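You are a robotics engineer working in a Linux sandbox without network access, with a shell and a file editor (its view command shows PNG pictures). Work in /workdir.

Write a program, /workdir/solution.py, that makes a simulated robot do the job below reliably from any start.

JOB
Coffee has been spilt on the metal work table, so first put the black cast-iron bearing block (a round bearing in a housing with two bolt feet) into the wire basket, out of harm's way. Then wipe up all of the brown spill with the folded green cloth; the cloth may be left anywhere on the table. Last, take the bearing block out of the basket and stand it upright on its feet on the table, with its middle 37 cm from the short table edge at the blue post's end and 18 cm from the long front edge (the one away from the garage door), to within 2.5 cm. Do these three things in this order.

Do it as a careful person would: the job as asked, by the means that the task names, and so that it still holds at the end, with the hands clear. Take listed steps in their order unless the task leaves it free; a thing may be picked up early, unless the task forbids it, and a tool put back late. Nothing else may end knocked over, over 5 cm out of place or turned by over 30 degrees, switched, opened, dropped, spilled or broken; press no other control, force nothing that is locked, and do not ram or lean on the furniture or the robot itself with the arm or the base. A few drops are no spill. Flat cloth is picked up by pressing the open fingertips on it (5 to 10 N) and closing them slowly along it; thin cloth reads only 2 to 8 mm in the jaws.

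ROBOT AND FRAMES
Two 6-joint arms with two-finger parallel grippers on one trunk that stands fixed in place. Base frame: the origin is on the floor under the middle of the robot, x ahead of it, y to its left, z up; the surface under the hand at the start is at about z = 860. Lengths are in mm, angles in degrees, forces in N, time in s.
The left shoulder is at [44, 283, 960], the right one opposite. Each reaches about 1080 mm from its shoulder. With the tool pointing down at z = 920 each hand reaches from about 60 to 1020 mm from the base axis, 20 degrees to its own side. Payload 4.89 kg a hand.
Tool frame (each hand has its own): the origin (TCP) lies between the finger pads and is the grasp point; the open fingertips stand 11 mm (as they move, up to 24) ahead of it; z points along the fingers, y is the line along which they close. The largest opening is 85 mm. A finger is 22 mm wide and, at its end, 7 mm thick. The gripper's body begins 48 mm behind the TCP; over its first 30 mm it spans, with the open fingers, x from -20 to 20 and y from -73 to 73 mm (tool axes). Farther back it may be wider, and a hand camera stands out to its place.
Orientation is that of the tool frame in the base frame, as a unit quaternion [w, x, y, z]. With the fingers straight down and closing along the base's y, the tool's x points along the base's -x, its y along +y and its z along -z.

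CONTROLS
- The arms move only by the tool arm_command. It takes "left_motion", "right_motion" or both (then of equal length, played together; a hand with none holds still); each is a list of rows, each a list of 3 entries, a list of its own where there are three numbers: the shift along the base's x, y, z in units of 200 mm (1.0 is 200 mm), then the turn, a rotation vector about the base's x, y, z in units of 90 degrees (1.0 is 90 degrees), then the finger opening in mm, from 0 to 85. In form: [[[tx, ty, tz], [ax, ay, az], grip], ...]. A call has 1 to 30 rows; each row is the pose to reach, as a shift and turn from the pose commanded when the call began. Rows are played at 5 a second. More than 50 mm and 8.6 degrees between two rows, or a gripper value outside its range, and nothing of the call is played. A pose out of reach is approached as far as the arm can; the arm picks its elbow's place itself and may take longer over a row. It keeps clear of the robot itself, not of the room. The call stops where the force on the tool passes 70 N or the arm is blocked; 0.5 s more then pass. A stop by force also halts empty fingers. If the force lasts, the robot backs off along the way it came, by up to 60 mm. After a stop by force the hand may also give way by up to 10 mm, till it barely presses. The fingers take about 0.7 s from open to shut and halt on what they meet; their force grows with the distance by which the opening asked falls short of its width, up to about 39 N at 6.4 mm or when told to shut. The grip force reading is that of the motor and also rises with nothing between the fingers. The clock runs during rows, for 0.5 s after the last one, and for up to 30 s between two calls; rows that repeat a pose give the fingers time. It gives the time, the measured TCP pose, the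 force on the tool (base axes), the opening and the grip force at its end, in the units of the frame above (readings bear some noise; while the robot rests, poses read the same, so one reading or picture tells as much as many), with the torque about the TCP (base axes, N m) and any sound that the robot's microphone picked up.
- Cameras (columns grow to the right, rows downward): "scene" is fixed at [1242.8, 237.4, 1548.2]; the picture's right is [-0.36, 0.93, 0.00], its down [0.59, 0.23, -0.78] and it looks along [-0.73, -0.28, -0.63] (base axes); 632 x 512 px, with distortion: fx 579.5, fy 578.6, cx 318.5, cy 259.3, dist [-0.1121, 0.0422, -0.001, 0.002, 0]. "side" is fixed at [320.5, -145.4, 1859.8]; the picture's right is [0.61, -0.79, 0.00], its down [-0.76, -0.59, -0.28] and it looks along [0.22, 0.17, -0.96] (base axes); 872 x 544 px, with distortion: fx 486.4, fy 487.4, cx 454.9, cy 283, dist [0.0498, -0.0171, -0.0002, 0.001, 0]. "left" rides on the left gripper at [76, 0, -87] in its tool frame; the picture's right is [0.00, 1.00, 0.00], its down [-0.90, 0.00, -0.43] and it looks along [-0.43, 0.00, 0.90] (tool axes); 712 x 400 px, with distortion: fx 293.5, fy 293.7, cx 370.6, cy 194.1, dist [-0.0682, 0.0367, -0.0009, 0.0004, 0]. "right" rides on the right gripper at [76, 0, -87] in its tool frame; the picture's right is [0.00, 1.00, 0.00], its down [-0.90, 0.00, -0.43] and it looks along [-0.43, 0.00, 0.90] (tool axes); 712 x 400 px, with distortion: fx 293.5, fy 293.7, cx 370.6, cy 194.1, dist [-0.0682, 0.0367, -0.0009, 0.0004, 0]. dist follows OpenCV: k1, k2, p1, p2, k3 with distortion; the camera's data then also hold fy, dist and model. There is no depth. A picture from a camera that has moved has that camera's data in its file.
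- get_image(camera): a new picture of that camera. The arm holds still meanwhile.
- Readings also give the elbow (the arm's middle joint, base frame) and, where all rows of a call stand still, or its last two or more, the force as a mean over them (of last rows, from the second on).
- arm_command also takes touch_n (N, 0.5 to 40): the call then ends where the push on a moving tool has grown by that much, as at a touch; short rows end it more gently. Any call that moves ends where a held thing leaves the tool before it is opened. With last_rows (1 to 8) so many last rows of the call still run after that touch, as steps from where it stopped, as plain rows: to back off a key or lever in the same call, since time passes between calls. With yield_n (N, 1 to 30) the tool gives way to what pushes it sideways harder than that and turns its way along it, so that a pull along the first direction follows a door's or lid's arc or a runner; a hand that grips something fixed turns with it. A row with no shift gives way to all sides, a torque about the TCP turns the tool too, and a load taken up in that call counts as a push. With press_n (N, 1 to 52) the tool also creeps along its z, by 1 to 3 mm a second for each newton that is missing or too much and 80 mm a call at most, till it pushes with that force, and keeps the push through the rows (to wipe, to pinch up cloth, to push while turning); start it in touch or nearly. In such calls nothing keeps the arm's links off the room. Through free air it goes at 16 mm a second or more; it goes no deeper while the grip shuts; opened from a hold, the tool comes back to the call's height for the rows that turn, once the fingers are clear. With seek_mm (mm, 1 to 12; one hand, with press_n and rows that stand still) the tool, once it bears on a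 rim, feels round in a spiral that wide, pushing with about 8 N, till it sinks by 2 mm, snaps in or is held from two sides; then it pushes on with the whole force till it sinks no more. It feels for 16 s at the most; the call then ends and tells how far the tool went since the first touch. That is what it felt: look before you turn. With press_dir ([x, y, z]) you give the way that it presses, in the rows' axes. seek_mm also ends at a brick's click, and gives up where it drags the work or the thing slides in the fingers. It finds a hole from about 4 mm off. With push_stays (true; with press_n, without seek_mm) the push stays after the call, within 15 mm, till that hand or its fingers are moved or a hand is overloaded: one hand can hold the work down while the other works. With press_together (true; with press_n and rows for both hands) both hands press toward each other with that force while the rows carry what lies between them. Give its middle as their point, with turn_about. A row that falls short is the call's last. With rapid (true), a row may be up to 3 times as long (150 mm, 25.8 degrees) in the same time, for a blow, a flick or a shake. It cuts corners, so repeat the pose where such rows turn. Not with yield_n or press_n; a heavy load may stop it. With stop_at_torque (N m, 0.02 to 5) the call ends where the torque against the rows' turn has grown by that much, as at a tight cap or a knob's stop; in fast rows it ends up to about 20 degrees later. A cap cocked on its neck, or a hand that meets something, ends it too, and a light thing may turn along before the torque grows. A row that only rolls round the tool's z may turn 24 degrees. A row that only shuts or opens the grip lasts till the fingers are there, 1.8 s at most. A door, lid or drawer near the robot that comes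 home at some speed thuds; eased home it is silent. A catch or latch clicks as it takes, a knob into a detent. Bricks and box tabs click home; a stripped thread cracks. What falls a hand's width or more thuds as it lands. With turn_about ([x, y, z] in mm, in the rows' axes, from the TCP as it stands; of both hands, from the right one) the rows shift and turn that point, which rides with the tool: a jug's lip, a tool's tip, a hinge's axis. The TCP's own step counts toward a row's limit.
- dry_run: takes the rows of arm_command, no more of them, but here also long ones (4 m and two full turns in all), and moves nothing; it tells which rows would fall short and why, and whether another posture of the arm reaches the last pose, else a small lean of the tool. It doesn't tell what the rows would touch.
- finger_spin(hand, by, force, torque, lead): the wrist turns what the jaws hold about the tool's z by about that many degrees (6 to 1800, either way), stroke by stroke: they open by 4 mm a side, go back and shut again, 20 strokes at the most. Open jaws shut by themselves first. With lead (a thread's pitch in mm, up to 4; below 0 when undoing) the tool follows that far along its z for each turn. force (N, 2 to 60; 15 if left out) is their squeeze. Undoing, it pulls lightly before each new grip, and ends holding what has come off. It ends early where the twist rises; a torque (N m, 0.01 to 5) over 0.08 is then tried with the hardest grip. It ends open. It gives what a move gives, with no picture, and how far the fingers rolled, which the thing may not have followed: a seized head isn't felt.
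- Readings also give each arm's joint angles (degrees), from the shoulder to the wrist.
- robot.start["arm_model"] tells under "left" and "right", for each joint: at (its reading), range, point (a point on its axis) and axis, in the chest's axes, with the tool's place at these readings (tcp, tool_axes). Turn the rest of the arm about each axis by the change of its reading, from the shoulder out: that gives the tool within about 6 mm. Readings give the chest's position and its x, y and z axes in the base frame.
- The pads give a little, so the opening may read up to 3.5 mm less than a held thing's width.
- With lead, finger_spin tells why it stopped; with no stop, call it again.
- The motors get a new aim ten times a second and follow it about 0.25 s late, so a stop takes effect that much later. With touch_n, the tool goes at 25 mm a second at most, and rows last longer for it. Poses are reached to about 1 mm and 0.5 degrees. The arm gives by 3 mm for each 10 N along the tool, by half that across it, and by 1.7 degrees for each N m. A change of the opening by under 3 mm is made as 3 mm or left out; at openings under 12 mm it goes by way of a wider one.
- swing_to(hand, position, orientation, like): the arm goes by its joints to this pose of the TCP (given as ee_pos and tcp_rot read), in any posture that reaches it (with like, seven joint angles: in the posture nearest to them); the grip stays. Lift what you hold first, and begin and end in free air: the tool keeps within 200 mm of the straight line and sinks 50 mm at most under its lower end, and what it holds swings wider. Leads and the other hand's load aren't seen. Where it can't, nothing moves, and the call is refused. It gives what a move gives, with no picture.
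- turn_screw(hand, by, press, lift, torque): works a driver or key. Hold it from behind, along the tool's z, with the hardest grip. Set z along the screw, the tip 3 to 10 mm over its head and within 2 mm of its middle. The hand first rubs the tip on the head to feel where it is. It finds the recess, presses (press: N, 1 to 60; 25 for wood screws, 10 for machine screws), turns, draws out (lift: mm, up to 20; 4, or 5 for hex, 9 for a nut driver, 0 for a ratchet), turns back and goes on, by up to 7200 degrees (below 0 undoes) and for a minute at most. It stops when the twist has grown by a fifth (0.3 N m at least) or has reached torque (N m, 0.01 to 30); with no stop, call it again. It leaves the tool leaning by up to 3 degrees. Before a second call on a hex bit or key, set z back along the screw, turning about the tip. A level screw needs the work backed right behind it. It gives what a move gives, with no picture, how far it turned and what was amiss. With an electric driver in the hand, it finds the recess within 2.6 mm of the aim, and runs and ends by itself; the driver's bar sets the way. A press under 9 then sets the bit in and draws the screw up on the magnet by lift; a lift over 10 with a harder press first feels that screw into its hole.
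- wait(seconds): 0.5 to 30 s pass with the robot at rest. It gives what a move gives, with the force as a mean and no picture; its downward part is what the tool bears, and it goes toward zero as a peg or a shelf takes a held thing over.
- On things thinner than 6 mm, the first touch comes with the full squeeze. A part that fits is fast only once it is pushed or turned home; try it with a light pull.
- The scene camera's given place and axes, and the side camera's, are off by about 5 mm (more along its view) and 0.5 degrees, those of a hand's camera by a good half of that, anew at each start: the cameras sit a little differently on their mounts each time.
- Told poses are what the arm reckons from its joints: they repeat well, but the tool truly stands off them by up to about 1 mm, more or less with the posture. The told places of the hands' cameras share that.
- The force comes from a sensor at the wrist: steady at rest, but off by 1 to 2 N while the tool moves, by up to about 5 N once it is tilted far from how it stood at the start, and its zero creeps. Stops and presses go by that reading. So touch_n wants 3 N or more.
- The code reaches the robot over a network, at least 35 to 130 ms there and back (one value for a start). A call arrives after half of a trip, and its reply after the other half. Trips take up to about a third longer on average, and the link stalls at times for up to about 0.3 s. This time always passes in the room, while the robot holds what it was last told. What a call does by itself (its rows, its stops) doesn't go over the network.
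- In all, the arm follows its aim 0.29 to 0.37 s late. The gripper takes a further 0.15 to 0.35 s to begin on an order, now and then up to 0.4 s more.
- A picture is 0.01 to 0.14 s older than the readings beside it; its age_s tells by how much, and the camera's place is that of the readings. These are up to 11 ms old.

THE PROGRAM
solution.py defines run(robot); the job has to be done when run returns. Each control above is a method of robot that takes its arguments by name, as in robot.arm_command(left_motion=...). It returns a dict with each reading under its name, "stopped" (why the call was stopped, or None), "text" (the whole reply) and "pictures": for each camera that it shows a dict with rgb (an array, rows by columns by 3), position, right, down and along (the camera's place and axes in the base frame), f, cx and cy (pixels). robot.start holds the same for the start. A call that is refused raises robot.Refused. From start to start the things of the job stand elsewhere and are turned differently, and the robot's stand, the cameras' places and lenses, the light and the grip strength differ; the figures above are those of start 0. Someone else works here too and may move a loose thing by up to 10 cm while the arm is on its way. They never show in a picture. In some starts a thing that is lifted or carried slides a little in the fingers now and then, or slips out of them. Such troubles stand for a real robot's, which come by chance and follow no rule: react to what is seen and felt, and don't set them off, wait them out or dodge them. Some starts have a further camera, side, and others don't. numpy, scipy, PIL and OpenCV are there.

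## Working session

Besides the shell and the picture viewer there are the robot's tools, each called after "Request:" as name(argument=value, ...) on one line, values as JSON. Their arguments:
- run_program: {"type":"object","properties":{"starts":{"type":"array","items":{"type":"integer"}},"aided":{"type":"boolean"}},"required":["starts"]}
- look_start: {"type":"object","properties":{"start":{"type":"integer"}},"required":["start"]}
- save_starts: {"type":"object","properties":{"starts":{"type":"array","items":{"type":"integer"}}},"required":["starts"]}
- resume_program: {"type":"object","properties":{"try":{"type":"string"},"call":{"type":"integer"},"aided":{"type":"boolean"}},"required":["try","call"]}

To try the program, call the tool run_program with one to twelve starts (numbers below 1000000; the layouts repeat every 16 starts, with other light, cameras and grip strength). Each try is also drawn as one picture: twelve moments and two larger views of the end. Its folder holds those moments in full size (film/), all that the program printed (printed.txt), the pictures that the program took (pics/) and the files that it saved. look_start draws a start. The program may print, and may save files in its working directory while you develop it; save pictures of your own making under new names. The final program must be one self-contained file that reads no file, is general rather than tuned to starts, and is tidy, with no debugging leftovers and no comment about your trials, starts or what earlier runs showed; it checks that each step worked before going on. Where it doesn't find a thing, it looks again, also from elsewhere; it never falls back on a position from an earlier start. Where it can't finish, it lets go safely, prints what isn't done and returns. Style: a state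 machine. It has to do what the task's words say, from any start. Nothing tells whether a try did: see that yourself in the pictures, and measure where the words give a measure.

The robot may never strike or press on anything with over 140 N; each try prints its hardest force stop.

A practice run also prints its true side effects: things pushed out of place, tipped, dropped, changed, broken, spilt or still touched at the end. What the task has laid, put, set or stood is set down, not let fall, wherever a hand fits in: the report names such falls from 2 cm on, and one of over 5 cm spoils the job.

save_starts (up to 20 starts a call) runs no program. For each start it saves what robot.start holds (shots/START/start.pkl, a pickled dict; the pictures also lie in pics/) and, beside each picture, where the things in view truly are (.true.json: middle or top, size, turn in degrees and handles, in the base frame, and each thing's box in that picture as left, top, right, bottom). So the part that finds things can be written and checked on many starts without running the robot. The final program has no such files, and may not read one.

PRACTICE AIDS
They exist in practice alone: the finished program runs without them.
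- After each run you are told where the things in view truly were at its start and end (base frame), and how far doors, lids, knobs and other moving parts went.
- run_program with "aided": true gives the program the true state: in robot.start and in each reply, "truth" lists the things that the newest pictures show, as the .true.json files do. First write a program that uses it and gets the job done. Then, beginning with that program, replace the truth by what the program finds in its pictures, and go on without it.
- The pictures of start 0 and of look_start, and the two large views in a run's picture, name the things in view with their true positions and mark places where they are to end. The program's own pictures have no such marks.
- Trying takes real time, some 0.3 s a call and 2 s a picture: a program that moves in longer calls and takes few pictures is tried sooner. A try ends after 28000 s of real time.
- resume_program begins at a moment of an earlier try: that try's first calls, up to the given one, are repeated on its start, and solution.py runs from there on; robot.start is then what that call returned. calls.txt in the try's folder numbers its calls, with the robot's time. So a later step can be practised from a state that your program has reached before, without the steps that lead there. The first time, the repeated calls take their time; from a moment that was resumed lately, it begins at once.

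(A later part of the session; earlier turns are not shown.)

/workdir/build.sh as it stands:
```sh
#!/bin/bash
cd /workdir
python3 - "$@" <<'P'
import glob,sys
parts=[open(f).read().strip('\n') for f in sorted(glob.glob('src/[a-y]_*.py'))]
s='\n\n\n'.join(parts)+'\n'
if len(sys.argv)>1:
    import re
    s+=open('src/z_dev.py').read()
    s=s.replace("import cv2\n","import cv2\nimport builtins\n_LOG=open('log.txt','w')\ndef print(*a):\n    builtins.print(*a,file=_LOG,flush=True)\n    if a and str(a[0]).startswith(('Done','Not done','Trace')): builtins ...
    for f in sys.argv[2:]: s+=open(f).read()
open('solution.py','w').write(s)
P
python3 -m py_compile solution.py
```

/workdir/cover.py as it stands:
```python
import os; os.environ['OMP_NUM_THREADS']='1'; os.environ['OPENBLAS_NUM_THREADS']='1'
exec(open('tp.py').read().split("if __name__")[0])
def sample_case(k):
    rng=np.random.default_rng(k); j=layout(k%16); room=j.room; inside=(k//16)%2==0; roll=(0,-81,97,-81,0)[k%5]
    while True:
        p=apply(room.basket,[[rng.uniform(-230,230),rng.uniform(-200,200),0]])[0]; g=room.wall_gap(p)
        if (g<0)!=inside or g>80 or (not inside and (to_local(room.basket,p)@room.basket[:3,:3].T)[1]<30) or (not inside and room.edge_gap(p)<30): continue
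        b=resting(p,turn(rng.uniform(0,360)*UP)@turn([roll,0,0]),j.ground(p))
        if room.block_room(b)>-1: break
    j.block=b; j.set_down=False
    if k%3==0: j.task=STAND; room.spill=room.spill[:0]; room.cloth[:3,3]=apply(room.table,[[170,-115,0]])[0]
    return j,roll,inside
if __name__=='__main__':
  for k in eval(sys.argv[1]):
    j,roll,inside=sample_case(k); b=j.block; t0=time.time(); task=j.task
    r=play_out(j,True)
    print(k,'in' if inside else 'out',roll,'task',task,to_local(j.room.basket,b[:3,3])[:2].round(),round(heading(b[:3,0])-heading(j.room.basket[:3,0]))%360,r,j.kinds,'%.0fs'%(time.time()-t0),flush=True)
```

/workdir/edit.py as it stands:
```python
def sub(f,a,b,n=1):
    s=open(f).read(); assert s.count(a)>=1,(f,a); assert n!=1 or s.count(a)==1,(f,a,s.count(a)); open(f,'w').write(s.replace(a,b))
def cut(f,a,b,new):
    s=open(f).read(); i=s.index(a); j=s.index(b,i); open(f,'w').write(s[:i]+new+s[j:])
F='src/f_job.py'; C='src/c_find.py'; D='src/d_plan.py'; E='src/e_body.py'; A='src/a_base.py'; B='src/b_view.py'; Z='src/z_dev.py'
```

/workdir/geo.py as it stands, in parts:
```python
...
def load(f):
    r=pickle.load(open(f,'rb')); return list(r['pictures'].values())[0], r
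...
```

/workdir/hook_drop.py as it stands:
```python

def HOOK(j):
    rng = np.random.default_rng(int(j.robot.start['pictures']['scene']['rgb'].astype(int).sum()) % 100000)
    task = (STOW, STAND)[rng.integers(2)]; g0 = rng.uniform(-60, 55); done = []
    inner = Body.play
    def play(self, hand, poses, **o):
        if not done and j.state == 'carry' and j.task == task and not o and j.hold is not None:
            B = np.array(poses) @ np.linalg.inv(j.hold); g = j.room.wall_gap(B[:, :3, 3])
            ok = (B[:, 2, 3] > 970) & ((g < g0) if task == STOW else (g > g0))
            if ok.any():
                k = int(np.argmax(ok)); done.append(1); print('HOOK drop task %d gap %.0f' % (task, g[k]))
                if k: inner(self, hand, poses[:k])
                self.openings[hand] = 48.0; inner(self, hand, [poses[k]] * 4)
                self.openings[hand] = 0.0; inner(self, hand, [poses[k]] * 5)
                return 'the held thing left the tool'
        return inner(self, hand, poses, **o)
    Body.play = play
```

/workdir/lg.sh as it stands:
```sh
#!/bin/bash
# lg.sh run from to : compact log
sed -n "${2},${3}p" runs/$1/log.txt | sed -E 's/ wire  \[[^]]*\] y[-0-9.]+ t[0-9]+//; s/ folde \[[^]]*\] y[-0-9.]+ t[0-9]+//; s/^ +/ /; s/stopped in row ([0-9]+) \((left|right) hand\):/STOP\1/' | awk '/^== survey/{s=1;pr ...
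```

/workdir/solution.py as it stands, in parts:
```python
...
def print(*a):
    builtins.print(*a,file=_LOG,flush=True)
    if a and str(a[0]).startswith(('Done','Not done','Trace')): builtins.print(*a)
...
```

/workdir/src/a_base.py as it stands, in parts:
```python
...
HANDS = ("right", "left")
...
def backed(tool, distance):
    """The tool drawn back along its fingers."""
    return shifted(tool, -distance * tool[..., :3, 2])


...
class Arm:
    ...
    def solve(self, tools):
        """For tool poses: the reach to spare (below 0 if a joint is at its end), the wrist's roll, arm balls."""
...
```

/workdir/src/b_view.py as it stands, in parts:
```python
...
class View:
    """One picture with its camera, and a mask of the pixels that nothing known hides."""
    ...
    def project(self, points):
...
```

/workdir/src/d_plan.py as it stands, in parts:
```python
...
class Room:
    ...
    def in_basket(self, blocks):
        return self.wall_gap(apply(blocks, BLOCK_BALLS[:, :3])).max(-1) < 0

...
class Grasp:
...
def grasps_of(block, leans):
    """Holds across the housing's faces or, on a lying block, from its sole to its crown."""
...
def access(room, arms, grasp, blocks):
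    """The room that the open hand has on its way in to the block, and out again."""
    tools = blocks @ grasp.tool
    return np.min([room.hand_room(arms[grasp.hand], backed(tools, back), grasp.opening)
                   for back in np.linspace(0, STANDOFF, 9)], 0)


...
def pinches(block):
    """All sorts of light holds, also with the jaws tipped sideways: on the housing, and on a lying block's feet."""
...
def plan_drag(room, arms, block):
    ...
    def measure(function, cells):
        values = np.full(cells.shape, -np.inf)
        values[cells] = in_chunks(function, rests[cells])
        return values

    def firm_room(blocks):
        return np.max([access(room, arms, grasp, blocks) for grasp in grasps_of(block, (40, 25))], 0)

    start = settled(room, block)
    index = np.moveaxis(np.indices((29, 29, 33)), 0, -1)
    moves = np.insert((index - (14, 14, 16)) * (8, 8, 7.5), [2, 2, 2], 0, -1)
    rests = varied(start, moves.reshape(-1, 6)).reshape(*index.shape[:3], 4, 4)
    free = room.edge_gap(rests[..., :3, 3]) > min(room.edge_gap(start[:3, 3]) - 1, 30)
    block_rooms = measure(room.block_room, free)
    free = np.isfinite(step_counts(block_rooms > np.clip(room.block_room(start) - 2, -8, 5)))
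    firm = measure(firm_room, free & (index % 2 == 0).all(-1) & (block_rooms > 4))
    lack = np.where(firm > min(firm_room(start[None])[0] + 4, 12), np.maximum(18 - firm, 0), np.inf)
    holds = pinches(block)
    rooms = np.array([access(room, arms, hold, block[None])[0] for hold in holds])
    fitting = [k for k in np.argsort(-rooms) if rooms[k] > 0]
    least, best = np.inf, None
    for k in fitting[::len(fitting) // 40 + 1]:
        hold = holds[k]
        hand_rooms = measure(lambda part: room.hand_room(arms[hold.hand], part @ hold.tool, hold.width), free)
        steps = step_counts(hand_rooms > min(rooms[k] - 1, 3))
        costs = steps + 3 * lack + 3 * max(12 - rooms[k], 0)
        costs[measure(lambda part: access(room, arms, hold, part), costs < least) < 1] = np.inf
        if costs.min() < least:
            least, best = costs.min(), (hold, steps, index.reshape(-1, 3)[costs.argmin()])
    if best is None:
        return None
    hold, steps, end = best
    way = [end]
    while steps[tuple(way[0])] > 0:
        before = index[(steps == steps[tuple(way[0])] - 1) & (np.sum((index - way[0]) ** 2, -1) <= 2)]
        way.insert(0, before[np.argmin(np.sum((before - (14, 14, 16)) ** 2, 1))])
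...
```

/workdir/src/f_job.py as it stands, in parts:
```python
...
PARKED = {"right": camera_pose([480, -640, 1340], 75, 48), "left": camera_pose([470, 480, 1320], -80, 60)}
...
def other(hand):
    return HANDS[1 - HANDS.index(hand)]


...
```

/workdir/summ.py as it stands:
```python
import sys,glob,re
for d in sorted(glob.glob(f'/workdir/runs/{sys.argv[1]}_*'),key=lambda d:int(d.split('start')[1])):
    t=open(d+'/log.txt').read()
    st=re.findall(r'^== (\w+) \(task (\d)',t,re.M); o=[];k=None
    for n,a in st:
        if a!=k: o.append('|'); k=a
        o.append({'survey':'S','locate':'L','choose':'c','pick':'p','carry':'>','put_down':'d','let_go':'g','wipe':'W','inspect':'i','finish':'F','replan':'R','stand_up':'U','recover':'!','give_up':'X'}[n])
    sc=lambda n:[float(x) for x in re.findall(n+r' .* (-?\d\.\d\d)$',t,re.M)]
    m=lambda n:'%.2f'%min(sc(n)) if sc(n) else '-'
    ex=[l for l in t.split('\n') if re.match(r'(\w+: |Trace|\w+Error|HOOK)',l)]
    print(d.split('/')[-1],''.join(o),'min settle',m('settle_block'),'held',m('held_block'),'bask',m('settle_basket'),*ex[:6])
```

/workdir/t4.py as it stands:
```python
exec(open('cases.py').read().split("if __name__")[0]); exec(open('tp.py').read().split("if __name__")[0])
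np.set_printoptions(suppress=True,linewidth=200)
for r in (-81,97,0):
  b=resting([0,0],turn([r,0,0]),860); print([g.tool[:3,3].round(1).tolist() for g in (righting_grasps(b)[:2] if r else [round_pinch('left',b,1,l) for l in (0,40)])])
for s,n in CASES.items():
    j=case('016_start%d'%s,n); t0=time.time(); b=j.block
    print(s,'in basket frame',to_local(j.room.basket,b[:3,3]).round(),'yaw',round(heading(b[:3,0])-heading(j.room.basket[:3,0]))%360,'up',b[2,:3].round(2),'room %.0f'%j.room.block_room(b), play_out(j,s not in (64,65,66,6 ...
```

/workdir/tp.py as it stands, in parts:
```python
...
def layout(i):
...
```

```bash
cd /workdir && cat > t5.py <<'E'
exec(open('cover.py').read().split("if __name__=='__main__':\n  for k")[0])
for k in (6,12,33,41,66,68,71,72,73):
    j,_,_=sample_case(k); room,arms,b=j.room,j.body.arms,j.block
    H=pinches(b); r=np.array([access(room,arms,h,b[None])[0] for h in H]); o=np.argsort(-r)
    print(k,[(H[i].width,int(r[i])) for i in o[:8]],(r>0).sum(),(r>-4).sum(),'firm',max(int(access(room,arms,g,b[None])[0]) for g in grasps_of(b,(52,40,25,10))))
E
python3 t5.py
```

```text
6 [(60, 20), (60, 15), (60, 13), (60, 12), (60, 11), (60, 11), (60, 11), (60, 10)] 17 19 firm -22
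12 [(15, -1), (15, -1), (15, -1), (15, -1), (15, -1), (15, -1), (60, -1), (60, -1)] 0 12 firm -11
33 [(15, 2), (15, 2), (15, 0), (15, -1), (15, -1), (15, -2), (15, -2), (15, -2)] 2 10 firm -8
41 [(15, -1), (15, -2), (15, -3), (60, -5), (60, -5), (15, -5), (60, -7), (60, -7)] 0 3 firm -11
66 [(60, 0), (60, 0), (60, 0), (60, 0), (60, -1), (60, -1), (60, -1), (60, -1)] 2 8 firm -18
68 [(60, 16), (60, 15), (60, 14), (60, 12), (60, 12), (60, 12), (60, 11), (60, 10)] 17 18 firm -23
71 [(60, 6), (60, 6), (60, 5), (60, 5), (60, 1), (60, 1), (60, -1), (60, -1)] 6 14 firm -13
72 [(60, 1), (60, 1), (60, 0), (60, -1), (60, -1), (60, -2), (60, -2), (60, -5)] 3 7 firm -13
73 [(60, 21), (60, 19), (60, 19), (60, 18), (60, 14), (60, 13), (60, 11), (60, 10)] 16 20 firm -11
```

```bash
cd /workdir && python3 - <<'P'
exec(open('edit.py').read())
sub(D,'''    def firm_room(blocks):
        return np.max([access(room, arms, grasp, blocks) for grasp in grasps_of(block, (40, 25))], 0)
''','''    def ease(blocks):
        firm = np.max([access(room, arms, grasp, blocks) for grasp in grasps_of(block, (40, 25))], 0)
        along_bail = np.abs(blocks[:, :3, 0] @ room.basket[:3, 0]) * room.in_basket(blocks)
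        return np.minimum(firm, 18) - 40 * along_bail ** 2
''')
sub(D,'''    firm = measure(firm_room, free & (index % 2 == 0).all(-1) & (block_rooms > 4))
    lack = np.where(firm > min(firm_room(start[None])[0] + 4, 12), np.maximum(18 - firm, 0), np.inf)
''','''    gains = measure(ease, free & (index % 2 == 0).all(-1) & (block_rooms > 4)) - ease(start[None])[0]
''')
sub(D,"if rooms[k] > 0]","if rooms[k] > -4]")
sub(D,'''        costs = steps + 3 * lack + 3 * max(12 - rooms[k], 0)
        costs[measure(lambda part: access(room, arms, hold, part), costs < least) < 1] = np.inf
''','''        costs = np.where(gains > 3, steps - 3 * gains + 0.6 * max(12 - rooms[k], 0) ** 2, np.inf)
        costs[measure(lambda part: access(room, arms, hold, part), costs < least) < min(rooms[k], 1)] = np.inf
''')
P
python3 cover.py "(6,12,33,41,66)" > o1.txt & python3 cover.py "(68,71,72,73)"; wait; cat o1.txt; python3 t4.py 2>&1 | grep "basket frame" | cut -c1-120
```

```text
68 in -81 task 0 [ 9. -9.] 347 ok 6 DDccUc 14s
71 in -81 task 0 [25. 18.] 14 ok 5 DccUc 11s
72 in 97 task 2 [ 4. 25.] 188 ok 5 DDcUc 11s
73 in -81 task 0 [-27. -20.] 0 ok 6 DDccUc 15s
6 in -81 task 2 [-21.  16.] 165 ok 6 DDDcUc 14s
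12 in 97 task 2 [  0. -20.] 335 ok 4 DcUc 9s
33 in -81 task 2 [-34. -42.] 217 ok 4 DcUc 8s
41 in -81 task 0 [-33.  38.] 337 FAIL task 2 after 0  5s
66 in -81 task 2 [-14.  -7.] 187 FAIL task 2 after 1 D 5s
64 in basket frame [66. 13. 35.] yaw 348 up [ 0.   -0.99  0.16] room -2 ok 6 DDccUc 14 s
65 in basket frame [36. 29. 34.] yaw 60 up [ 0.   -0.99  0.16] room 6 ok 5 DccUc 11 s
66 in basket frame [27. 40. 46.] yaw 0 up [0. 0. 1.] room 20 ok 2 Dc 5 s
67 in basket frame [119. 115.  32.] yaw 135 up [ 0. -0.  1.] room 5 ok 2 Dc 7 s
68 in basket frame [ 6. 38. 49.] yaw 359 up [ 0.04 -0.08  1.  ] room 22 ok 3 Dcc 7 s
70 in basket frame [-32. 174.  29.] yaw 24 up [-0.   -0.99  0.15] room 34 ok 3 cUc 5 s
71 in basket frame [184.  54.  22.] yaw 84 up [ 0.   -0.99  0.15] room 26 ok 5 DcUcc 14 s
74 in basket frame [ 138. -103.   34.] yaw 41 up [-0.02 -0.07  1.  ] room -3 ok 3 Dcc 8 s
```

```bash
cd /workdir
sed -i "s/'stand_up':'U'/'stand_up':'U','nudge':'N'/" summ.py && ./build.sh dev hook_drop.py
```

```text
(no output)
```

Request:
run_program(starts=[64,65,66,70,71,74], aided=true)

```text
start 64: the program ran to its end; ended at 286 s after 135 calls; force stops 0; side effects: pillow block tipped; folded cloth was laid on the spill, not wiped over it; picture: runs/027_start64/film.png
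truly, at the start (base frame, mm): black pillow block bearing middle [873.0, 13.0, 893.0], turned -90.0 degrees; wire parts basket top [549.0, -279.0, 874.0], turned -167.0 degrees; folded cleaning cloth middle [631.0, 254.0, 870.0], turned 94.0 degrees; table front strip top [575.0, -420.0, 860.0], turned -90.0 degrees; wire parts basket middle [549.0, -279.0, 960.0], turned -167.0 degrees; split coupling cover middle [860.0, 276.0, 892.0], turned -90.0 degrees; dark v-belt sheave middle [855.0, 152.0, 872.0], turned -90.0 degrees; bearing inner ring middle [871.0, 13.0, 892.0], turned to 0.0 degrees (shut 0.0, open 360.0); polished stepped shaft middle [922.0, 126.0, 873.0], turned -90.0 degrees
truly, at the end (base frame, mm): black pillow block bearing middle [554.0, -277.0, 895.0], turned 14.0 degrees; wire parts basket top [553.0, -277.0, 874.0], turned -167.0 degrees; folded cleaning cloth middle [631.0, 254.0, 870.0], turned 94.0 degrees; table front strip top [575.0, -420.0, 860.0], turned -90.0 degrees; wire parts basket middle [553.0, -277.0, 960.0], turned -167.0 degrees; bearing inner ring middle [554.0, -276.0, 894.0], turned to -18.9 degrees (shut 0.0, open 360.0)
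truly, parts that move: bearing inner ring turns from 0 (shut) to 360 (open) degrees: 0 at the start, -19.2 to 0.3 on the way, -18.9 at the end; long puller jaw turns from -4 (shut) to 45 (open) degrees: -0 at the start, -0 to -0 on the way, -0 at the end; short puller jaw turns from -4 (shut) to 45 (open) degrees: -0 at the start, -0 to -0 on the way, -0 at the end; puller forcing screw turns from 0 (shut) to 6912 (open) degrees: 1440 at the start, 1440 to 1440 on the way, 1440 at the end; puller screw point slides from 0 (shut) to 24 (open) mm: 5 at the start, 5 to 5 on the way, 5 at the end
Not done: wipe up the spill; stand the bearing block on its spot

start 65: the program ran to its end; ended at 698 s after 378 calls; force stops 0; side effects: pillow block tipped; pillow block was dropped, not set down; folded cloth was laid on the spill, not wiped over it; picture: runs/027_start65/film.png
truly, at the start (base frame, mm): black pillow block bearing middle [855.0, 14.0, 893.0], turned -90.0 degrees; wire parts basket top [570.0, -260.0, 874.0], turned 0.0 degrees; folded cleaning cloth middle [592.0, 235.0, 870.0], turned 128.0 degrees; table front strip top [575.0, -420.0, 860.0], turned -90.0 degrees; wire parts basket middle [570.0, -260.0, 960.0], turned 0.0 degrees; steel spur gear middle [775.0, -555.0, 874.0], turned -90.0 degrees; split coupling cover middle [860.0, 276.0, 892.0], turned -90.0 degrees; dark v-belt sheave middle [855.0, 152.0, 872.0], turned -90.0 degrees; scrubbing brush middle [865.0, -565.0, 877.0], turned -8.0 degrees; bearing inner ring middle [853.0, 14.0, 892.0], turned to 0.0 degrees (shut 0.0, open 360.0); stainless tank lid middle [1000.0, -282.0, 891.0], turned -90.0 degrees; set-screw shaft collar middle [750.0, -630.0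, 867.0], turned -90.0 degrees
truly, at the end (base frame, mm): black pillow block bearing middle [556.0, -247.0, 895.0], turned 1.0 degrees; wire parts basket top [569.0, -259.0, 874.0], turned 0.0 degrees; folded cleaning cloth middle [592.0, 235.0, 870.0], turned 128.0 degrees; table front strip top [575.0, -420.0, 860.0], turned -90.0 degrees
truly, parts that move: bearing inner ring turns from 0 (shut) to 360 (open) degrees: 0 at the start, 0 to 11 on the way, 9.1 at the end; long puller jaw turns from -4 (shut) to 45 (open) degrees: -0 at the start, -0 to -0 on the way, -0 at the end; short puller jaw turns from -4 (shut) to 45 (open) degrees: -0 at the start, -0 to -0 on the way, -0 at the end; puller forcing screw turns from 0 (shut) to 6912 (open) degrees: 1440 at the start, 1440 to 1440 on the way, 1440 at the end; puller screw point slides from 0 (shut) to 24 (open) mm: 5 at the start, 5 to 5 on the way, 5 at the end
Not done: put the bearing block into the basket; wipe up the spill; stand the bearing block on its spot

start 66: the program ran to its end; ended at 502 s after 236 calls; force stops 0; side effects: none; picture: runs/027_start66/film.png
truly, at the start (base frame, mm): black pillow block bearing middle [923.0, 63.0, 893.0], turned -90.0 degrees; wire parts basket top [620.0, -210.0, 874.0], turned 0.0 degrees; folded cleaning cloth middle [665.0, 301.0, 870.0], turned -14.0 degrees; table front strip top [625.0, -370.0, 860.0], turned -90.0 degrees; wire parts basket middle [620.0, -210.0, 960.0], turned 0.0 degrees; split coupling cover middle [910.0, 326.0, 892.0], turned -90.0 degrees; dark v-belt sheave middle [905.0, 202.0, 872.0], turned -90.0 degrees
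truly, at the end (base frame, mm): black pillow block bearing middle [669.0, 45.0, 893.0], turned 15.0 degrees; wire parts basket top [619.0, -209.0, 874.0], turned 0.0 degrees; folded cleaning cloth middle [663.0, 304.0, 870.0], turned -14.0 degrees; table front strip top [625.0, -370.0, 860.0], turned -90.0 degrees
truly, parts that move: bearing inner ring turns from 0 (shut) to 360 (open) degrees: 0 at the start, -3.6 to 103.6 on the way, 103.2 at the end; long puller jaw turns from -4 (shut) to 45 (open) degrees: -0 at the start, -0 to -0 on the way, -0 at the end; short puller jaw turns from -4 (shut) to 45 (open) degrees: -0 at the start, -0 to -0 on the way, -0 at the end; puller forcing screw turns from 0 (shut) to 6912 (open) degrees: 1440 at the start, 1440 to 1440 on the way, 1440 at the end; puller screw point slides from 0 (shut) to 24 (open) mm: 5 at the start, 5 to 5 on the way, 5 at the end
Done.

start 70: the program ran to its end; ended at 327 s after 142 calls; force stops 0; side effects: none; picture: runs/027_start70/film.png
truly, at the start (base frame, mm): black pillow block bearing middle [923.0, 13.0, 893.0], turned -90.0 degrees; wire parts basket top [590.0, -239.0, 868.0], turned 94.0 degrees; folded cleaning cloth middle [715.0, 227.0, 870.0], turned -16.0 degrees; table front strip top [625.0, -420.0, 860.0], turned -90.0 degrees; wire parts basket middle [586.0, -239.0, 954.0], turned 94.0 degrees
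truly, at the end (base frame, mm): black pillow block bearing middle [669.0, -4.0, 893.0], turned -131.0 degrees; wire parts basket top [590.0, -241.0, 868.0], turned 94.0 degrees; folded cleaning cloth middle [659.0, 253.0, 870.0], turned -15.0 degrees; table front strip top [625.0, -420.0, 860.0], turned -90.0 degrees
truly, parts that move: bearing inner ring turns from 0 (shut) to 360 (open) degrees: 0 at the start, -4.2 to 9.3 on the way, 1.8 at the end; long puller jaw turns from -4 (shut) to 45 (open) degrees: -0 at the start, -0 to -0 on the way, -0 at the end; short puller jaw turns from -4 (shut) to 45 (open) degrees: -0 at the start, -0 to -0 on the way, -0 at the end; puller forcing screw turns from 0 (shut) to 6912 (open) degrees: 1440 at the start, 1440 to 1440 on the way, 1440 at the end; puller screw point slides from 0 (shut) to 24 (open) mm: 5 at the start, 5 to 5 on the way, 5 at the end
Done.

start 71: the program ran to its end; ended at 442 s after 198 calls; force stops 0; side effects: none; picture: runs/027_start71/film.png
truly, at the start (base frame, mm): black pillow block bearing middle [873.0, 63.0, 893.0], turned -90.0 degrees; wire parts basket top [541.0, -201.0, 874.0], turned -24.0 degrees; folded cleaning cloth middle [567.0, 279.0, 870.0], turned 130.0 degrees; table front strip top [575.0, -370.0, 860.0], turned -90.0 degrees; wire parts basket middle [541.0, -201.0, 960.0], turned -24.0 degrees; dark v-belt sheave middle [855.0, 202.0, 872.0], turned -90.0 degrees; split coupling cover middle [860.0, 326.0, 892.0], turned -90.0 degrees
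truly, at the end (base frame, mm): black pillow block bearing middle [621.0, 46.0, 893.0], turned -81.0 degrees; wire parts basket top [535.0, -220.0, 874.0], turned -21.0 degrees; folded cleaning cloth middle [615.0, 298.0, 870.0], turned 130.0 degrees; table front strip top [575.0, -370.0, 860.0], turned -90.0 degrees
truly, parts that move: bearing inner ring turns from 0 (shut) to 360 (open) degrees: 0 at the start, -0.9 to 26.9 on the way, 24.7 at the end; long puller jaw turns from -4 (shut) to 45 (open) degrees: -0 at the start, -0 to -0 on the way, -0 at the end; short puller jaw turns from -4 (shut) to 45 (open) degrees: -0 at the start, -0 to -0 on the way, -0 at the end; puller forcing screw turns from 0 (shut) to 6912 (open) degrees: 1440 at the start, 1440 to 1440 on the way, 1440 at the end; puller screw point slides from 0 (shut) to 24 (open) mm: 5 at the start, 5 to 5 on the way, 5 at the end
Done.

start 74: the program ran to its end; ended at 440 s after 193 calls; force stops 0; side effects: parts basket was pushed out of place; picture: runs/027_start74/film.png
truly, at the start (base frame, mm): black pillow block bearing middle [870.0, 30.0, 893.0], turned -90.0 degrees; wire parts basket top [552.0, -259.0, 874.0], turned 172.0 degrees; folded cleaning cloth middle [613.0, 234.0, 870.0], turned -59.0 degrees; table front strip top [575.0, -420.0, 860.0], turned -90.0 degrees; wire parts basket middle [552.0, -259.0, 960.0], turned 172.0 degrees; split coupling cover middle [860.0, 276.0, 892.0], turned -90.0 degrees; dark v-belt sheave middle [855.0, 152.0, 872.0], turned -90.0 degrees
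truly, at the end (base frame, mm): black pillow block bearing middle [621.0, -9.0, 893.0], turned 105.0 degrees; wire parts basket top [528.0, -317.0, 874.0], turned 180.0 degrees; folded cleaning cloth middle [610.0, 251.0, 870.0], turned -59.0 degrees; table front strip top [575.0, -420.0, 860.0], turned -90.0 degrees; wire parts basket middle [528.0, -317.0, 960.0], turned 180.0 degrees
truly, parts that move: bearing inner ring turns from 0 (shut) to 360 (open) degrees: 0 at the start, -14.8 to 0 on the way, -13.7 at the end; long puller jaw turns from -4 (shut) to 45 (open) degrees: -0 at the start, -0 to -0 on the way, -0 at the end; short puller jaw turns from -4 (shut) to 45 (open) degrees: -0 at the start, -0 to -0 on the way, -0 at the end; puller forcing screw turns from 0 (shut) to 6912 (open) degrees: 1440 at the start, 1440 to 1440 on the way, 1440 at the end; puller screw point slides from 0 (shut) to 24 (open) mm: 5 at the start, 5 to 5 on the way, 5 at the end
Done.
```

```bash
cd /workdir; python3 summ.py 027 | cut -c1-420; n=$(grep -n HOOK runs/027_start64/log.txt | cut -d: -f1); ./lg.sh 027_start64 $((n+25)) $((n+125)) | grep -v "^ t[0-9.]* [lr] n[0-9]* .* err 0\.[0-9] w 85" | cut -c1-140
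```

```text
027_start64 |SLcp>gSLcpNgSLcpLcp>dgc|W!S!S!S!S!S!S!S!S!S!SX min settle 0.15 held 0.48 bask - HOOK drop task 0 gap -19 wipe: the left hand didn't arrive survey: the left hand didn't arrive survey: the left hand didn't arrive survey: the left hand didn't arrive survey: the left hand didn't arrive
027_start65 |SLcp>gLcp>gSLcpLcpNgSLcpLcpLcpLcpLcpLcpLcpLcpLcpLcpLcpLcpLcpLcpLcpLcpLcpLcpLcpLcpLcpLcpLcpLcpLcpLcpLcpLcpLcpLcpLcpLcpLcpLcpLcpLcpX min settle 0.28 held 0.77 bask - HOOK drop task 0 gap -10
027_start66 |SLcpcp>dgc|Wi|Lcp>gSLcpLcpNgSLcp>dgcpLcpNgLcp>dgc|F min settle 0.01 held 0.52 bask - HOOK drop task 2 gap 1
027_start70 |SLcpcp>gLcp>dgc|Wi|Lcp>gSLcp>dgc|F min settle 0.02 held 0.61 bask - HOOK drop task 2 gap 8
027_start71 |SLcp>gSLcpNgSLcp>dgcpNgLcp>dgc|Wi|Lcp>dgc|F min settle 0.50 held 0.65 bask - HOOK drop task 0 gap 52
027_start74 |SLcp>gSLLcpcp>R>dgSLcp>dgc|Wi|Lcp>dgc|F min settle 0.54 held 0.70 bask - HOOK drop task 0 gap 39
 search_block [844 253 874] yaw -106 tilt 97 roll 83 0.35
 search_block [897 264 920] yaw -14 tilt 34 roll 6 0.52
 search_block [836 156 874] yaw -143 tilt 97 roll 83 0.41
 search_block [ 805 -631  907] yaw -59 tilt 92 roll -53 0.44
 search_block [ 850 -612  874] yaw -176 tilt 97 roll 83 0.39
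 table [440. 364.] spot [620.  -6.] cloth [625 255 860] yaw 4 tilt 0 roll 0 spill 1567 [601.  51. 860.]
== locate (task 0)
 look 21 right black [521, -222, 895] y-90.0 t80
 search_block [ 524 -221  894] yaw 90 tilt 85 roll -85 0.70
 look 22 right black [521, -222, 895] y-90.0 t80
 search_block [ 524 -221  895] yaw 90 tilt 79 roll -79 0.77
== choose (task 0)
 way right LIGHT (524,-221,894|-179) (524,-229,894|-172) (516,-229,894|-164) (516,-237,894|-157) (508,-237,894|-149) (508,-245,894|-142) (50
== pick (task 0)
 t150.4 r n6 [ 625 -271 1023] yaw 119 err 0.1 w 36.5 f [0.5, -2.5, 3.2]   
 look 23 left black [521, -222, 895] y-90.0 t80
 look 24 right black [521, -222, 895] y-90.0 t80
 settle_block [ 524 -220  894] yaw 90 tilt 81 roll -81 0.71
 t152.9 r n7 [ 581 -270  962] yaw 118 err 1.0 w 36.5 f [0.8, -2.1, 3.4]   
 look 25 right black [521, -222, 895] y-90.0 t80
 settle_block [ 523 -219  894] yaw 90 tilt 81 roll -81 0.70
 t156.2 r n12 [ 551 -270  915] yaw 117 err 0.9 w 36.5 f [0.5, -2.7, 5.2] {'touch_n': 6}  
 t158.8 r n6 [ 552 -270  915] yaw 117 err 1.0 w 17.3 f [3.5, -3.5, 4.8]   
== nudge (task 0)
 t164.8 r n26 [ 590 -240  916] yaw -153 err 2.2 w 14.1 f [1.1, -0.5, -5.0] {'touch_n': 25}  
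== let_go (task 0)
 t167.6 r n6 [ 590 -241  916] yaw -153 err 0.2 w 35.8 f [1.6, -1.0, -0.8]   
 t170.1 r n9 [ 590 -174 1028] yaw -153 err 0.7 w 35.8 f [0.8, -0.9, -0.8]   
 look 26 right black [543, -283, 895] y10.0 t80
 settle_block [ 543 -281  895] yaw -169 tilt 81 roll -81 0.78
== survey (task 0)
 find_basket [ 553 -276  860] yaw 104 tilt 0 roll -0 0.78
 table [440. 364.] spot [620.  -6.] cloth [627 257 860] yaw 4 tilt 0 roll 0 spill 1456 [603.  50. 860.]
== locate (task 0)
 t213.2 r n11 [ 484 -315 1028] yaw 40 err 0.6 w 84.8 f [-0.1, 0.8, -1.1]   
 look 31 right black [543, -283, 895] y10.0 t80
 search_block [ 545 -279  895] yaw -169 tilt 82 roll -82 0.72
 t216.7 r n8 [ 473 -280 1028] yaw -0 err 1.0 w 84.8 f [-0.1, 1.2, -1.5]   
 look 32 right black [543, -283, 895] y10.0 t80
 search_block [ 543 -280  895] yaw -169 tilt 81 roll -81 0.70
== choose (task 0)
 way left  (553,-275,909|3)
== pick (task 0)
 t223.5 r n13 [ 507 -539 1289] yaw 75 err 1.4 w 84.8 f [-0.8, 0.8, -0.9]   
 t230.3 l n6 [ 455 -278 1005] yaw 10 err 0.1 w 82.6 f [0.8, 0.5, 0.0]   
 look 33 right black [543, -283, 895] y10.0 t80
 look 34 left black [543, -283, 895] y10.0 t80
 settle_block [ 542 -280  894] yaw 10 tilt 86 roll 85 0.68
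 t232.0 l n3 [ 456 -277 1005] yaw 10 err 0.7 w 82.6 f [0.8, 0.3, -0.1]   
== locate (task 0)
 t234.6 l n6 [ 471 -280 1028] yaw -0 err 0.9 w 82.6 f [0.0, -0.8, 0.1]   
 look 35 left black [543, -283, 895] y10.0 t80
 search_block [ 542 -279  895] yaw -170 tilt 82 roll -82 0.69
 search_block [ 403 -366  874] yaw -90 tilt 97 roll 83 0.55
 search_block [ 414 -230  874] yaw 91 tilt 97 roll 83 0.41
 search_block [ 415 -196  892] yaw 97 tilt 0 roll -0 0.43
 look 36 left black [543, -283, 895] y10.0 t80
 search_block [ 542 -279  895] yaw -170 tilt 82 roll -82 0.69
== choose (task 0)
 way left  (553,-275,909|3)
== pick (task 0)
 t242.9 l n6 [ 457 -277 1009] yaw 10 err 1.0 w 82.6 f [0.2, 0.3, -0.2]   
 look 37 right black [543, -283, 895] y10.0 t80
 look 38 left black [543, -283, 895] y10.0 t80
 settle_block [ 543 -280  894] yaw -170 tilt 82 roll -82 0.65
 t245.5 l n7 [ 505 -278  947] yaw 10 err 1.1 w 82.6 f [0.1, -0.2, 0.2]   
 look 39 left black [543, -283, 895] y10.0 t80
 settle_block [ 543 -281  895] yaw -172 tilt 81 roll -80 0.55
 t248.6 l n11 [ 539 -278  907] yaw 8 err 0.5 w 82.6 f [0.7, 0.5, -0.2] {'touch_n': 6}  
 t250.9 l n6 [ 539 -278  907] yaw 7 err 0.1 w 63.7 f [0.6, 0.1, -0.3]   
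== carry (task 0)
 t252.5 l n4 [ 550 -273  921] yaw 13 err 0.3 w 62.7 f [0.5, 0.3, -6.4]   
 look 40 left black [553, -277, 908] y15.0 t81
```

```bash
cd /workdir && n=$(grep -n "^== wipe" runs/027_start64/log.txt | head -1 | cut -d: -f1); sed -n "$((n-8)),$((n+9))p" runs/027_start64/log.txt | grep -v look | sed 's/^ *//' | cut -c1-170; echo ----65; n=$(grep -n "^== pick" runs/027_start65/log.txt | sed -n 8p | cut -d: -f1); ./lg.sh 027_start65 $((n-8)) $((n+28)) | cut -c1-130; echo ---74;  n=$(grep -n HOOK runs/027_start74/log.txt | cut -d: -f1); sed -n "$n,$((n+95))p" runs/027_start74/log.txt | sed -E 's/ folde .*//; s/^ +//' | awk '/^== survey/{s=1;print;next} /^==/{s=0} !(s && (/search_block/||/^t[0-9]/||/^look/))' | grep -v "err 0\.[0-9] w 8" | cut -c1-150 | head -50
```

```text
t254.2 l n4 [ 550 -273  914] yaw 13 err 0.4 w 62.7 f [0.1, 0.0, -6.3]   
t256.0 l n15 [ 551 -273  908] yaw 13 err 24.0 w 62.7 f [0.3, -0.3, -5.3] {'touch_n': 4} stopped in row 6 (left hand): the force  
== let_go (task 0)
t258.3 l n6 [ 551 -273  908] yaw 13 err 0.1 w 82.9 f [0.3, -0.1, -0.1]   
t261.0 l n9 [ 471 -276 1011] yaw 13 err 0.5 w 82.9 f [0.8, 0.1, -0.4]   
settle_block [ 553 -273  895] yaw -165 tilt 82 roll -82 0.70
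== choose (task 0)
== wipe (task 1)
t262.9 l n6 [ 426 -278 1070] yaw 13 err 76.1 w 82.9 f [1.0, -0.4, -0.4]   
t263.9 l n4 [ 426 -278 1069] yaw 13 err 76.2 w 82.9 f [0.5, -0.6, -0.1]   
wipe: the left hand didn't arrive
== recover (task 1)
== survey (task 1)
t265.0 l n20 [ 426 -269 1073] yaw 12 err 678.1 w 82.9 f [0.5, 0.4, -0.5]   
t265.9 l n19 [ 426 -269 1072] yaw 12 err 678.2 w 82.9 f [0.8, -0.2, -0.2]   
survey: the left hand didn't arrive
== recover (task 1)
----65
 search_block [ 557 -245  894] yaw -178 tilt 81 roll -81 0.69
 search_block [ 402 -338  882] yaw 89 tilt 81 roll -81 0.58
 search_block [ 402 -217  881] yaw 91 tilt 81 roll -81 0.50
 search_block [ 402 -392  882] yaw 90 tilt 80 roll -80 0.52
 look 61 right black [556, -247, 895] y1.0 t80
 search_block [ 557 -245  894] yaw -178 tilt 81 roll -81 0.69
== choose (task 0)
 way right  (569,-243,909|-10) (569,-259,909|-10)
== pick (task 0)
 t326.3 r n6 [ 470 -228 1004] yaw 1 err 0.6 w 82.4 f [-1.0, -0.6, 0.8]   
 look 62 left black [556, -247, 895] y1.0 t80
 look 63 right black [556, -247, 895] y1.0 t80
 settle_block [ 560 -246  894] yaw -1 tilt 87 roll 85 0.68
 t328.0 r n3 [ 470 -228 1003] yaw 1 err 0.6 w 82.4 f [-1.0, -0.9, 0.2]   
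== locate (task 0)
 t330.3 r n6 [ 484 -245 1028] yaw 0 err 0.7 w 82.4 f [-0.2, -0.3, 0.4]   
 look 64 right black [556, -247, 895] y1.0 t80
 search_block [ 557 -245  894] yaw -178 tilt 81 roll -81 0.69
 search_block [ 403 -338  882] yaw 89 tilt 81 roll -81 0.58
 search_block [ 403 -222  881] yaw 90 tilt 81 roll -81 0.51
 search_block [ 403 -393  881] yaw 90 tilt 81 roll -81 0.56
 look 65 right black [556, -247, 895] y1.0 t80
 search_block [ 557 -245  894] yaw -178 tilt 81 roll -81 0.69
== choose (task 0)
 way right  (569,-243,909|-10) (569,-259,909|-10)
== pick (task 0)
 t338.6 r n6 [ 470 -229 1003] yaw 1 err 0.8 w 82.4 f [-1.0, -0.5, 0.9]   
 look 66 left black [556, -247, 895] y1.0 t80
 look 67 right black [556, -247, 895] y1.0 t80
 settle_block [ 559 -246  894] yaw -1 tilt 88 roll 85 0.66
 t340.3 r n3 [ 469 -228 1003] yaw 1 err 0.3 w 82.4 f [-1.1, -0.9, 0.9]   
== locate (task 0)
 t342.5 r n6 [ 484 -245 1028] yaw -0 err 0.6 w 82.4 f [-0.4, -0.5, 0.8]   
 look 68 right black [556, -247, 895] y1.0 t80
 search_block [ 556 -245  894] yaw -178 tilt 81 roll -81 0.66
 search_block [ 405 -340  874] yaw -89 tilt 96 roll 84 0.55
 search_block [ 402 -222  881] yaw 90 tilt 81 roll -81 0.50
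---74
HOOK drop task 0 gap 39
t84.8 l n4 [523 -93 994] yaw -82 err 0.4 w 48.0 f [-1.1, 0.6, 0.5]   
t86.6 l n5 [523 -93 994] yaw -81 err 0.5 w 0.0 f [-1.0, 0.5, 0.2]   
== let_go (task 0)
t89.2 l n6 [523 -94 994] yaw -81 err 0.4 w 48.0 f [-1.2, 0.7, 0.4]   
t91.8 l n9 [ 510  -11 1094] yaw -81 err 0.3 w 48.0 f [-1.0, 0.2, 0.3]   
look 20 left black [532, -93, 931] y-83.0 t52 wire  [552, -266, 960] y173.0 t0
settle_block [530 -79 893] yaw 100 tilt 1 roll -0 0.54
== survey (task 0)
find_basket [ 552 -268  860] yaw 83 tilt 1 roll 0 0.79
table [440. 362.] spot [620.  -8.] cloth [611 231 860] yaw 32 tilt 0 roll 0 spill 1445 [602.  50. 860.]
== locate (task 0)
look 25 left black [532, -93, 931] y-83.0 t52 wire  [552, -266, 960] y173.0 t0
search_block [ 531 -103  917] yaw -71 tilt 30 roll 1 0.60
search_block [574  44 905] yaw -119 tilt 94 roll 54 0.36
look 26 left black [532, -93, 931] y-83.0 t52 wire  [552, -266, 960] y173.0 t0
search_block [ 548 -126  893] yaw -64 tilt 1 roll 0 0.52
== locate (task 0)
look 27 left black [532, -93, 931] y-83.0 t52 wire  [552, -266, 960] y173.0 t0
search_block [337  12 905] yaw 12 tilt 89 roll -57 0.56
search_block [ 529 -115  918] yaw -84 tilt 31 roll -1 0.66
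search_block [ 536 -138  935] yaw 98 tilt 39 roll 2 0.49
search_block [571  60 892] yaw -72 tilt 0 roll -0 0.38
look 28 left black [532, -93, 931] y-83.0 t52 wire  [552, -266, 960] y173.0 t0
search_block [ 533 -110  922] yaw 95 tilt 37 roll 7 0.58
== choose (task 0)
way left  (524,-102,988|97) (528,-71,988|97) (535,-23,907|97)
== pick (task 0)
t159.7 l n6 [ 542  -59 1050] yaw -92 err 0.3 w 48.0 f [-1.4, 0.2, 0.3]   
look 29 right black [532, -93, 931] y-83.0 t52 wire  [552, -266, 960] y173.0 t0
look 30 left black [532, -93, 931] y-83.0 t52 wire  [552, -266, 960] y173.0 t0
settle_block [ 531 -103  924] yaw 95 tilt 43 roll 4 0.68
t162.4 l n7 [530 -73 980] yaw -90 err 0.6 w 48.0 f [-1.0, 0.4, 0.6]   
look 31 left black [532, -93, 931] y-83.0 t52 wire  [552, -266, 960] y173.0 t0
settle_block [531 -97 928] yaw 97 tilt 54 roll 5 0.81
t164.6 l n6 [ 543  -60 1050] yaw -93 err 0.5 w 48.0 f [-1.1, 0.1, -0.1]   
== choose (task 0)
way right  (506,-116,988|67) (498,-180,988|52) (555,-236,988|-7) (551,-267,921|-7)
== pick (task 0)
t170.6 l n15 [ 489  369 1291] yaw -80 err 0.5 w 48.0 f [-1.1, 0.1, 0.3]   
t178.7 r n6 [ 538  -64 1062] yaw 99 err 0.1 w 48.0 f [-0.6, 0.1, 0.4]   
look 32 left black [532, -93, 931] y-83.0 t52 wire  [552, -266, 960] y173.0 t0
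find_basket [609 -19 862] yaw 87 tilt 2 roll 0 0.32
look 33 right black [532, -93, 931] y-83.0 t52 wire  [552, -266, 960] y173.0 t0
settle_block [532 -93 927] yaw 96 tilt 51 roll 4 0.82
t182.0 r n7 [531 -81 989] yaw 97 err 0.7 w 48.0 f [-0.2, 0.2, 0.2]   
look 34 right black [532, -93, 931] y-83.0 t52 wire  [552, -266, 960] y173.0 t0
settle_block [532 -93 928] yaw 95 tilt 50 roll 2 0.83
t185.3 r n11 [528 -91 937] yaw 95 err 0.9 w 48.0 f [-0.1, 0.2, -0.1] {'touch_n': 6}  
t187.7 r n6 [528 -91 936] yaw 96 err 0.9 w 31.2 f [-1.3, 0.9, 0.4]   
```

```bash
cd /workdir && n=$(grep -n "t187.7" runs/027_start74/log.txt | cut -d: -f1); sed -n "$n,$((n+28))p" runs/027_start74/log.txt | sed -E 's/ folde .*//; s/^ +//' | cut -c1-170; python3 -c "
import cv2,glob
f=sorted(glob.glob('runs/027_start64/film/*'))[-1]; a=cv2.imread(f)
f=sorted(glob.glob('runs/027_start64/pics/*_right.png'))[-1]; b=cv2.imread(f); print(f)
import numpy as np
cv2.imwrite('v/a.png',np.hstack([cv2.resize(a,(494,400)),b]))"
```

```text
t187.7 r n6 [528 -91 936] yaw 96 err 0.9 w 31.2 f [-1.3, 0.9, 0.4]   
== carry (task 0)
t191.1 r n13 [ 500 -120  995] yaw 67 err 0.9 w 31.2 f [2.0, -0.9, -4.0]   
look 35 right black [506, -119, 989] y-112.0 t6 wire  [528, -317, 960] y180.0 t0
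held_block [ 506 -118  986] yaw 67 tilt 3 roll -0 0.92
look 36 left black [506, -119, 989] y-112.0 t6 wire  [528, -317, 960] y180.0 t0
== replan (task 0)
way right  (521,-92,988|59) (537,-60,965|44) (521,-60,907|29)
== carry (task 0)
t194.1 r n4 [517 -93 996] yaw 60 err 1.0 w 31.2 f [1.3, -2.2, -5.9]   
look 37 right black [522, -93, 991] y-120.0 t4 wire  [528, -317, 960] y180.0 t0
held_block [522 -92 988] yaw 60 tilt 0 roll 0 0.95
t196.1 r n5 [533 -60 975] yaw 44 err 0.8 w 31.2 f [1.5, -1.7, -5.7]   
look 38 right black [537, -61, 969] y-135.0 t3 wire  [528, -317, 960] y180.0 t0
held_block [539 -60 966] yaw 44 tilt 0 roll 0 0.95
t198.2 r n5 [516 -58 916] yaw 30 err 0.6 w 31.2 f [1.1, -1.4, -5.5]   
look 39 right black [521, -61, 910] y-150.0 t3 wire  [528, -317, 960] y180.0 t0
held_block [522 -60 907] yaw 30 tilt 0 roll -0 0.98
== put_down (task 0)
t199.8 r n3 [516 -58 908] yaw 30 err 0.7 w 31.2 f [1.4, -1.4, -5.5]   
t201.9 r n15 [517 -58 899] yaw 30 err 20.6 w 31.2 f [1.5, -1.8, -5.3] {'touch_n': 4} stopped in row 7 (right hand): the force 
== let_go (task 0)
t204.3 r n6 [517 -58 899] yaw 30 err 0.2 w 48.0 f [1.6, -1.6, 0.4]   
t206.9 r n9 [ 449  -96 1004] yaw 30 err 0.4 w 48.0 f [1.6, -1.9, 0.0]   
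look 40 right black [522, -60, 893] y-150.0 t0 wire  [528, -317, 960] y180.0 t0
settle_block [522 -60 893] yaw 31 tilt 1 roll -0 0.92
== survey (task 0)
t208.9 r n4 [ 413 -118 1060] yaw 30 err 0.5 w 48.0 f [1.7, -1.7, 0.2]   
t212.1 r n12 [ 618 -330 1269] yaw 0 err 0.9 w 48.0 f [-0.3, -0.2, -0.2]   
runs/027_start64/pics/124_right.png
```

View /workdir/v/a.png

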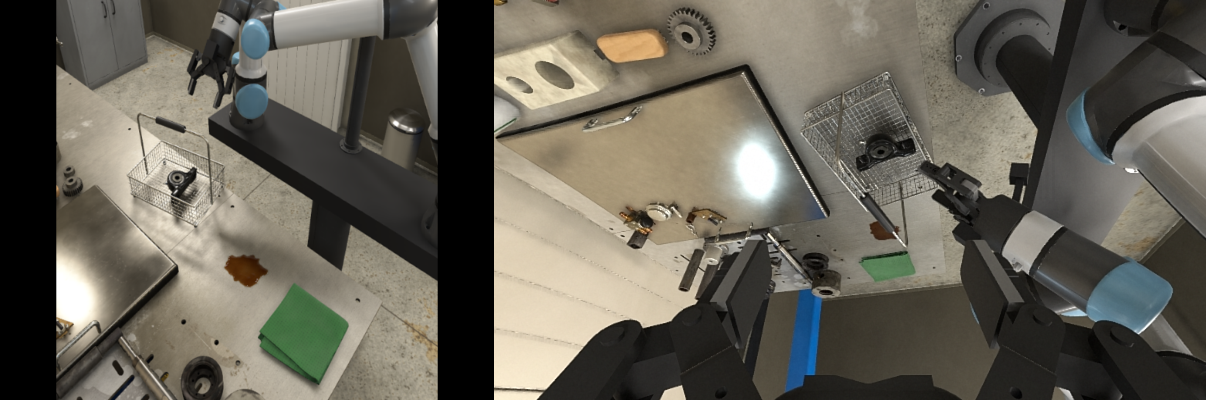

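```bash
cd /workdir && cat > t5.py <<'E'
exec(open('cases.py').read().split("if __name__")[0]); exec(open('tp.py').read().split("if __name__")[0])
np.set_printoptions(suppress=True,linewidth=200)
j=layout(0); arms=j.body.arms
import glob
d=[pickle.load(open(f,'rb')) for f in sorted(glob.glob('runs/027_start64/L*.pkl'))]
T=d[-1]['tool']; print(T[:3,3].round(),T[:3,2].round(2))
for back in (0,50,74,150):
    sp,ro,Lk=arms['left'].solve(backed(T,back)); print(back,backed(T,back)[:3,3].round(),'spare',sp.round(),'roll',ro.round(),Lk.round().tolist())
print('right parked',arms['right'].solve(PARKED['right'])[2].round().tolist())
s=j.robot.start; print(s['arm_model']['left']['point'], s['left_elbow'])
v=View(s['pictures']['scene'])
print(v.project(np.array([[0,0,960.],[0,0,1300],[60,0,960],[60,0,1300],[60,-420,960],[-60,0,900]])).round())
im=s['pictures']['scene']['rgb'][...,::-1].copy()
for p in ([0,0,900],[0,0,1100],[0,0,1300],[60,-420,960],[60,420,960]):
    cv2.circle(im,tuple(v.project(np.array(p,float)).astype(int)),3,(0,0,255),-1)
cv2.imwrite('v/a.png',im[:300,200:])
# all logged tool poses: least distance of links from the base axis
best=[]
for f in glob.glob('runs/0[12]*/L*.pkl'):
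    x=pickle.load(open(f,'rb'))
    if x['cam'] in HANDS:
        sp,ro,Lk=arms[x['cam']].solve(x['tool']); P=np.linspace(Lk[2],Lk[-1],30); best.append((np.hypot(P[:,0],P[:,1]).min().round(),np.linalg.norm(Lk[:3,:2]-arms[other(x['cam'])].base[:2],axis=1).min().round(),f[5:]))
print(sorted(best)[:6]); print(sorted(best,key=lambda b:b[1])[:6])
E
python3 t5.py
```

```text
[ 471. -276. 1011.] [ 0.61  0.02 -0.79]
0 [ 471. -276. 1011.] spare 89.0 roll 70.0 [[274.0, -201.0, 1167.0], [332.0, -167.0, 1167.0], [390.0, -133.0, 1167.0], [351.0, -69.0, 1192.0], [313.0, -4.0, 1216.0], [275.0, 60.0, 1240.0], [237.0, 124.0, 1264.0], [198.0, 188.0, 1288.0]]
50 [ 440. -277. 1051.] spare 87.0 roll 73.0 [[246.0, -200.0, 1209.0], [305.0, -168.0, 1209.0], [364.0, -136.0, 1209.0], [328.0, -69.0, 1228.0], [291.0, -2.0, 1246.0], [254.0, 65.0, 1265.0], [218.0, 132.0, 1283.0], [181.0, 198.0, 1302.0]]
74 [ 425. -278. 1070.] spare 87.0 roll 74.0 [[233.0, -199.0, 1229.0], [293.0, -168.0, 1229.0], [352.0, -137.0, 1229.0], [316.0, -69.0, 1245.0], [281.0, -1.0, 1260.0], [245.0, 67.0, 1276.0], [209.0, 135.0, 1292.0], [174.0, 203.0, 1307.0]]
150 [ 379. -280. 1130.] spare 85.0 roll 78.0 [[191.0, -198.0, 1293.0], [252.0, -170.0, 1293.0], [313.0, -143.0, 1293.0], [281.0, -71.0, 1298.0], [249.0, -0.0, 1304.0], [217.0, 71.0, 1309.0], [185.0, 143.0, 1314.0], [153.0, 214.0, 1320.0]]
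right parked [[411.0, -563.0, 1531.0], [365.0, -612.0, 1531.0], [320.0, -661.0, 1531.0], [266.0, -611.0, 1502.0], [213.0, -562.0, 1473.0], [160.0, -513.0, 1443.0], [106.0, -463.0, 1414.0], [53.0, -414.0, 1385.0]]
[[60.0, 420.0, 0.0], [44.1, 282.9, 0.0], [44.1, 282.9, 0.0], [36.7, 415.7, 424.4], [425.3, 370.5, 399.7], [410.6, 244.3, 399.7], [510.0, 232.8, 299.7]] [37.0, 415.8, 1384.0]
[[415. 119.]
 [431. -36.]
 [409. 130.]
 [425. -30.]
 [242. 102.]
 [418. 131.]]
[(np.float64(258.0), np.float64(294.0), '027_start64/L034.pkl'), (np.float64(261.0), np.float64(299.0), '027_start64/L038.pkl'), (np.float64(267.0), np.float64(306.0), '027_start64/L041.pkl'), (np.float64(275.0), np.float64(328.0), '016_start68/L033.pkl'), (np.float64(276.0), np.float64(329.0), '016_start68/L039.pkl'), (np.float64(276.0), np.float64(329.0), '016_start68/L055.pkl')]
[(np.float64(258.0), np.float64(294.0), '027_start64/L034.pkl'), (np.float64(261.0), np.float64(299.0), '027_start64/L038.pkl'), (np.float64(267.0), np.float64(306.0), '027_start64/L041.pkl'), (np.float64(277.0), np.float64(322.0), '027_start64/L039.pkl'), (np.float64(275.0), np.float64(328.0), '016_start68/L033.pkl'), (np.float64(281.0), np.float64(328.0), '012_start45/L028.pkl')]
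```

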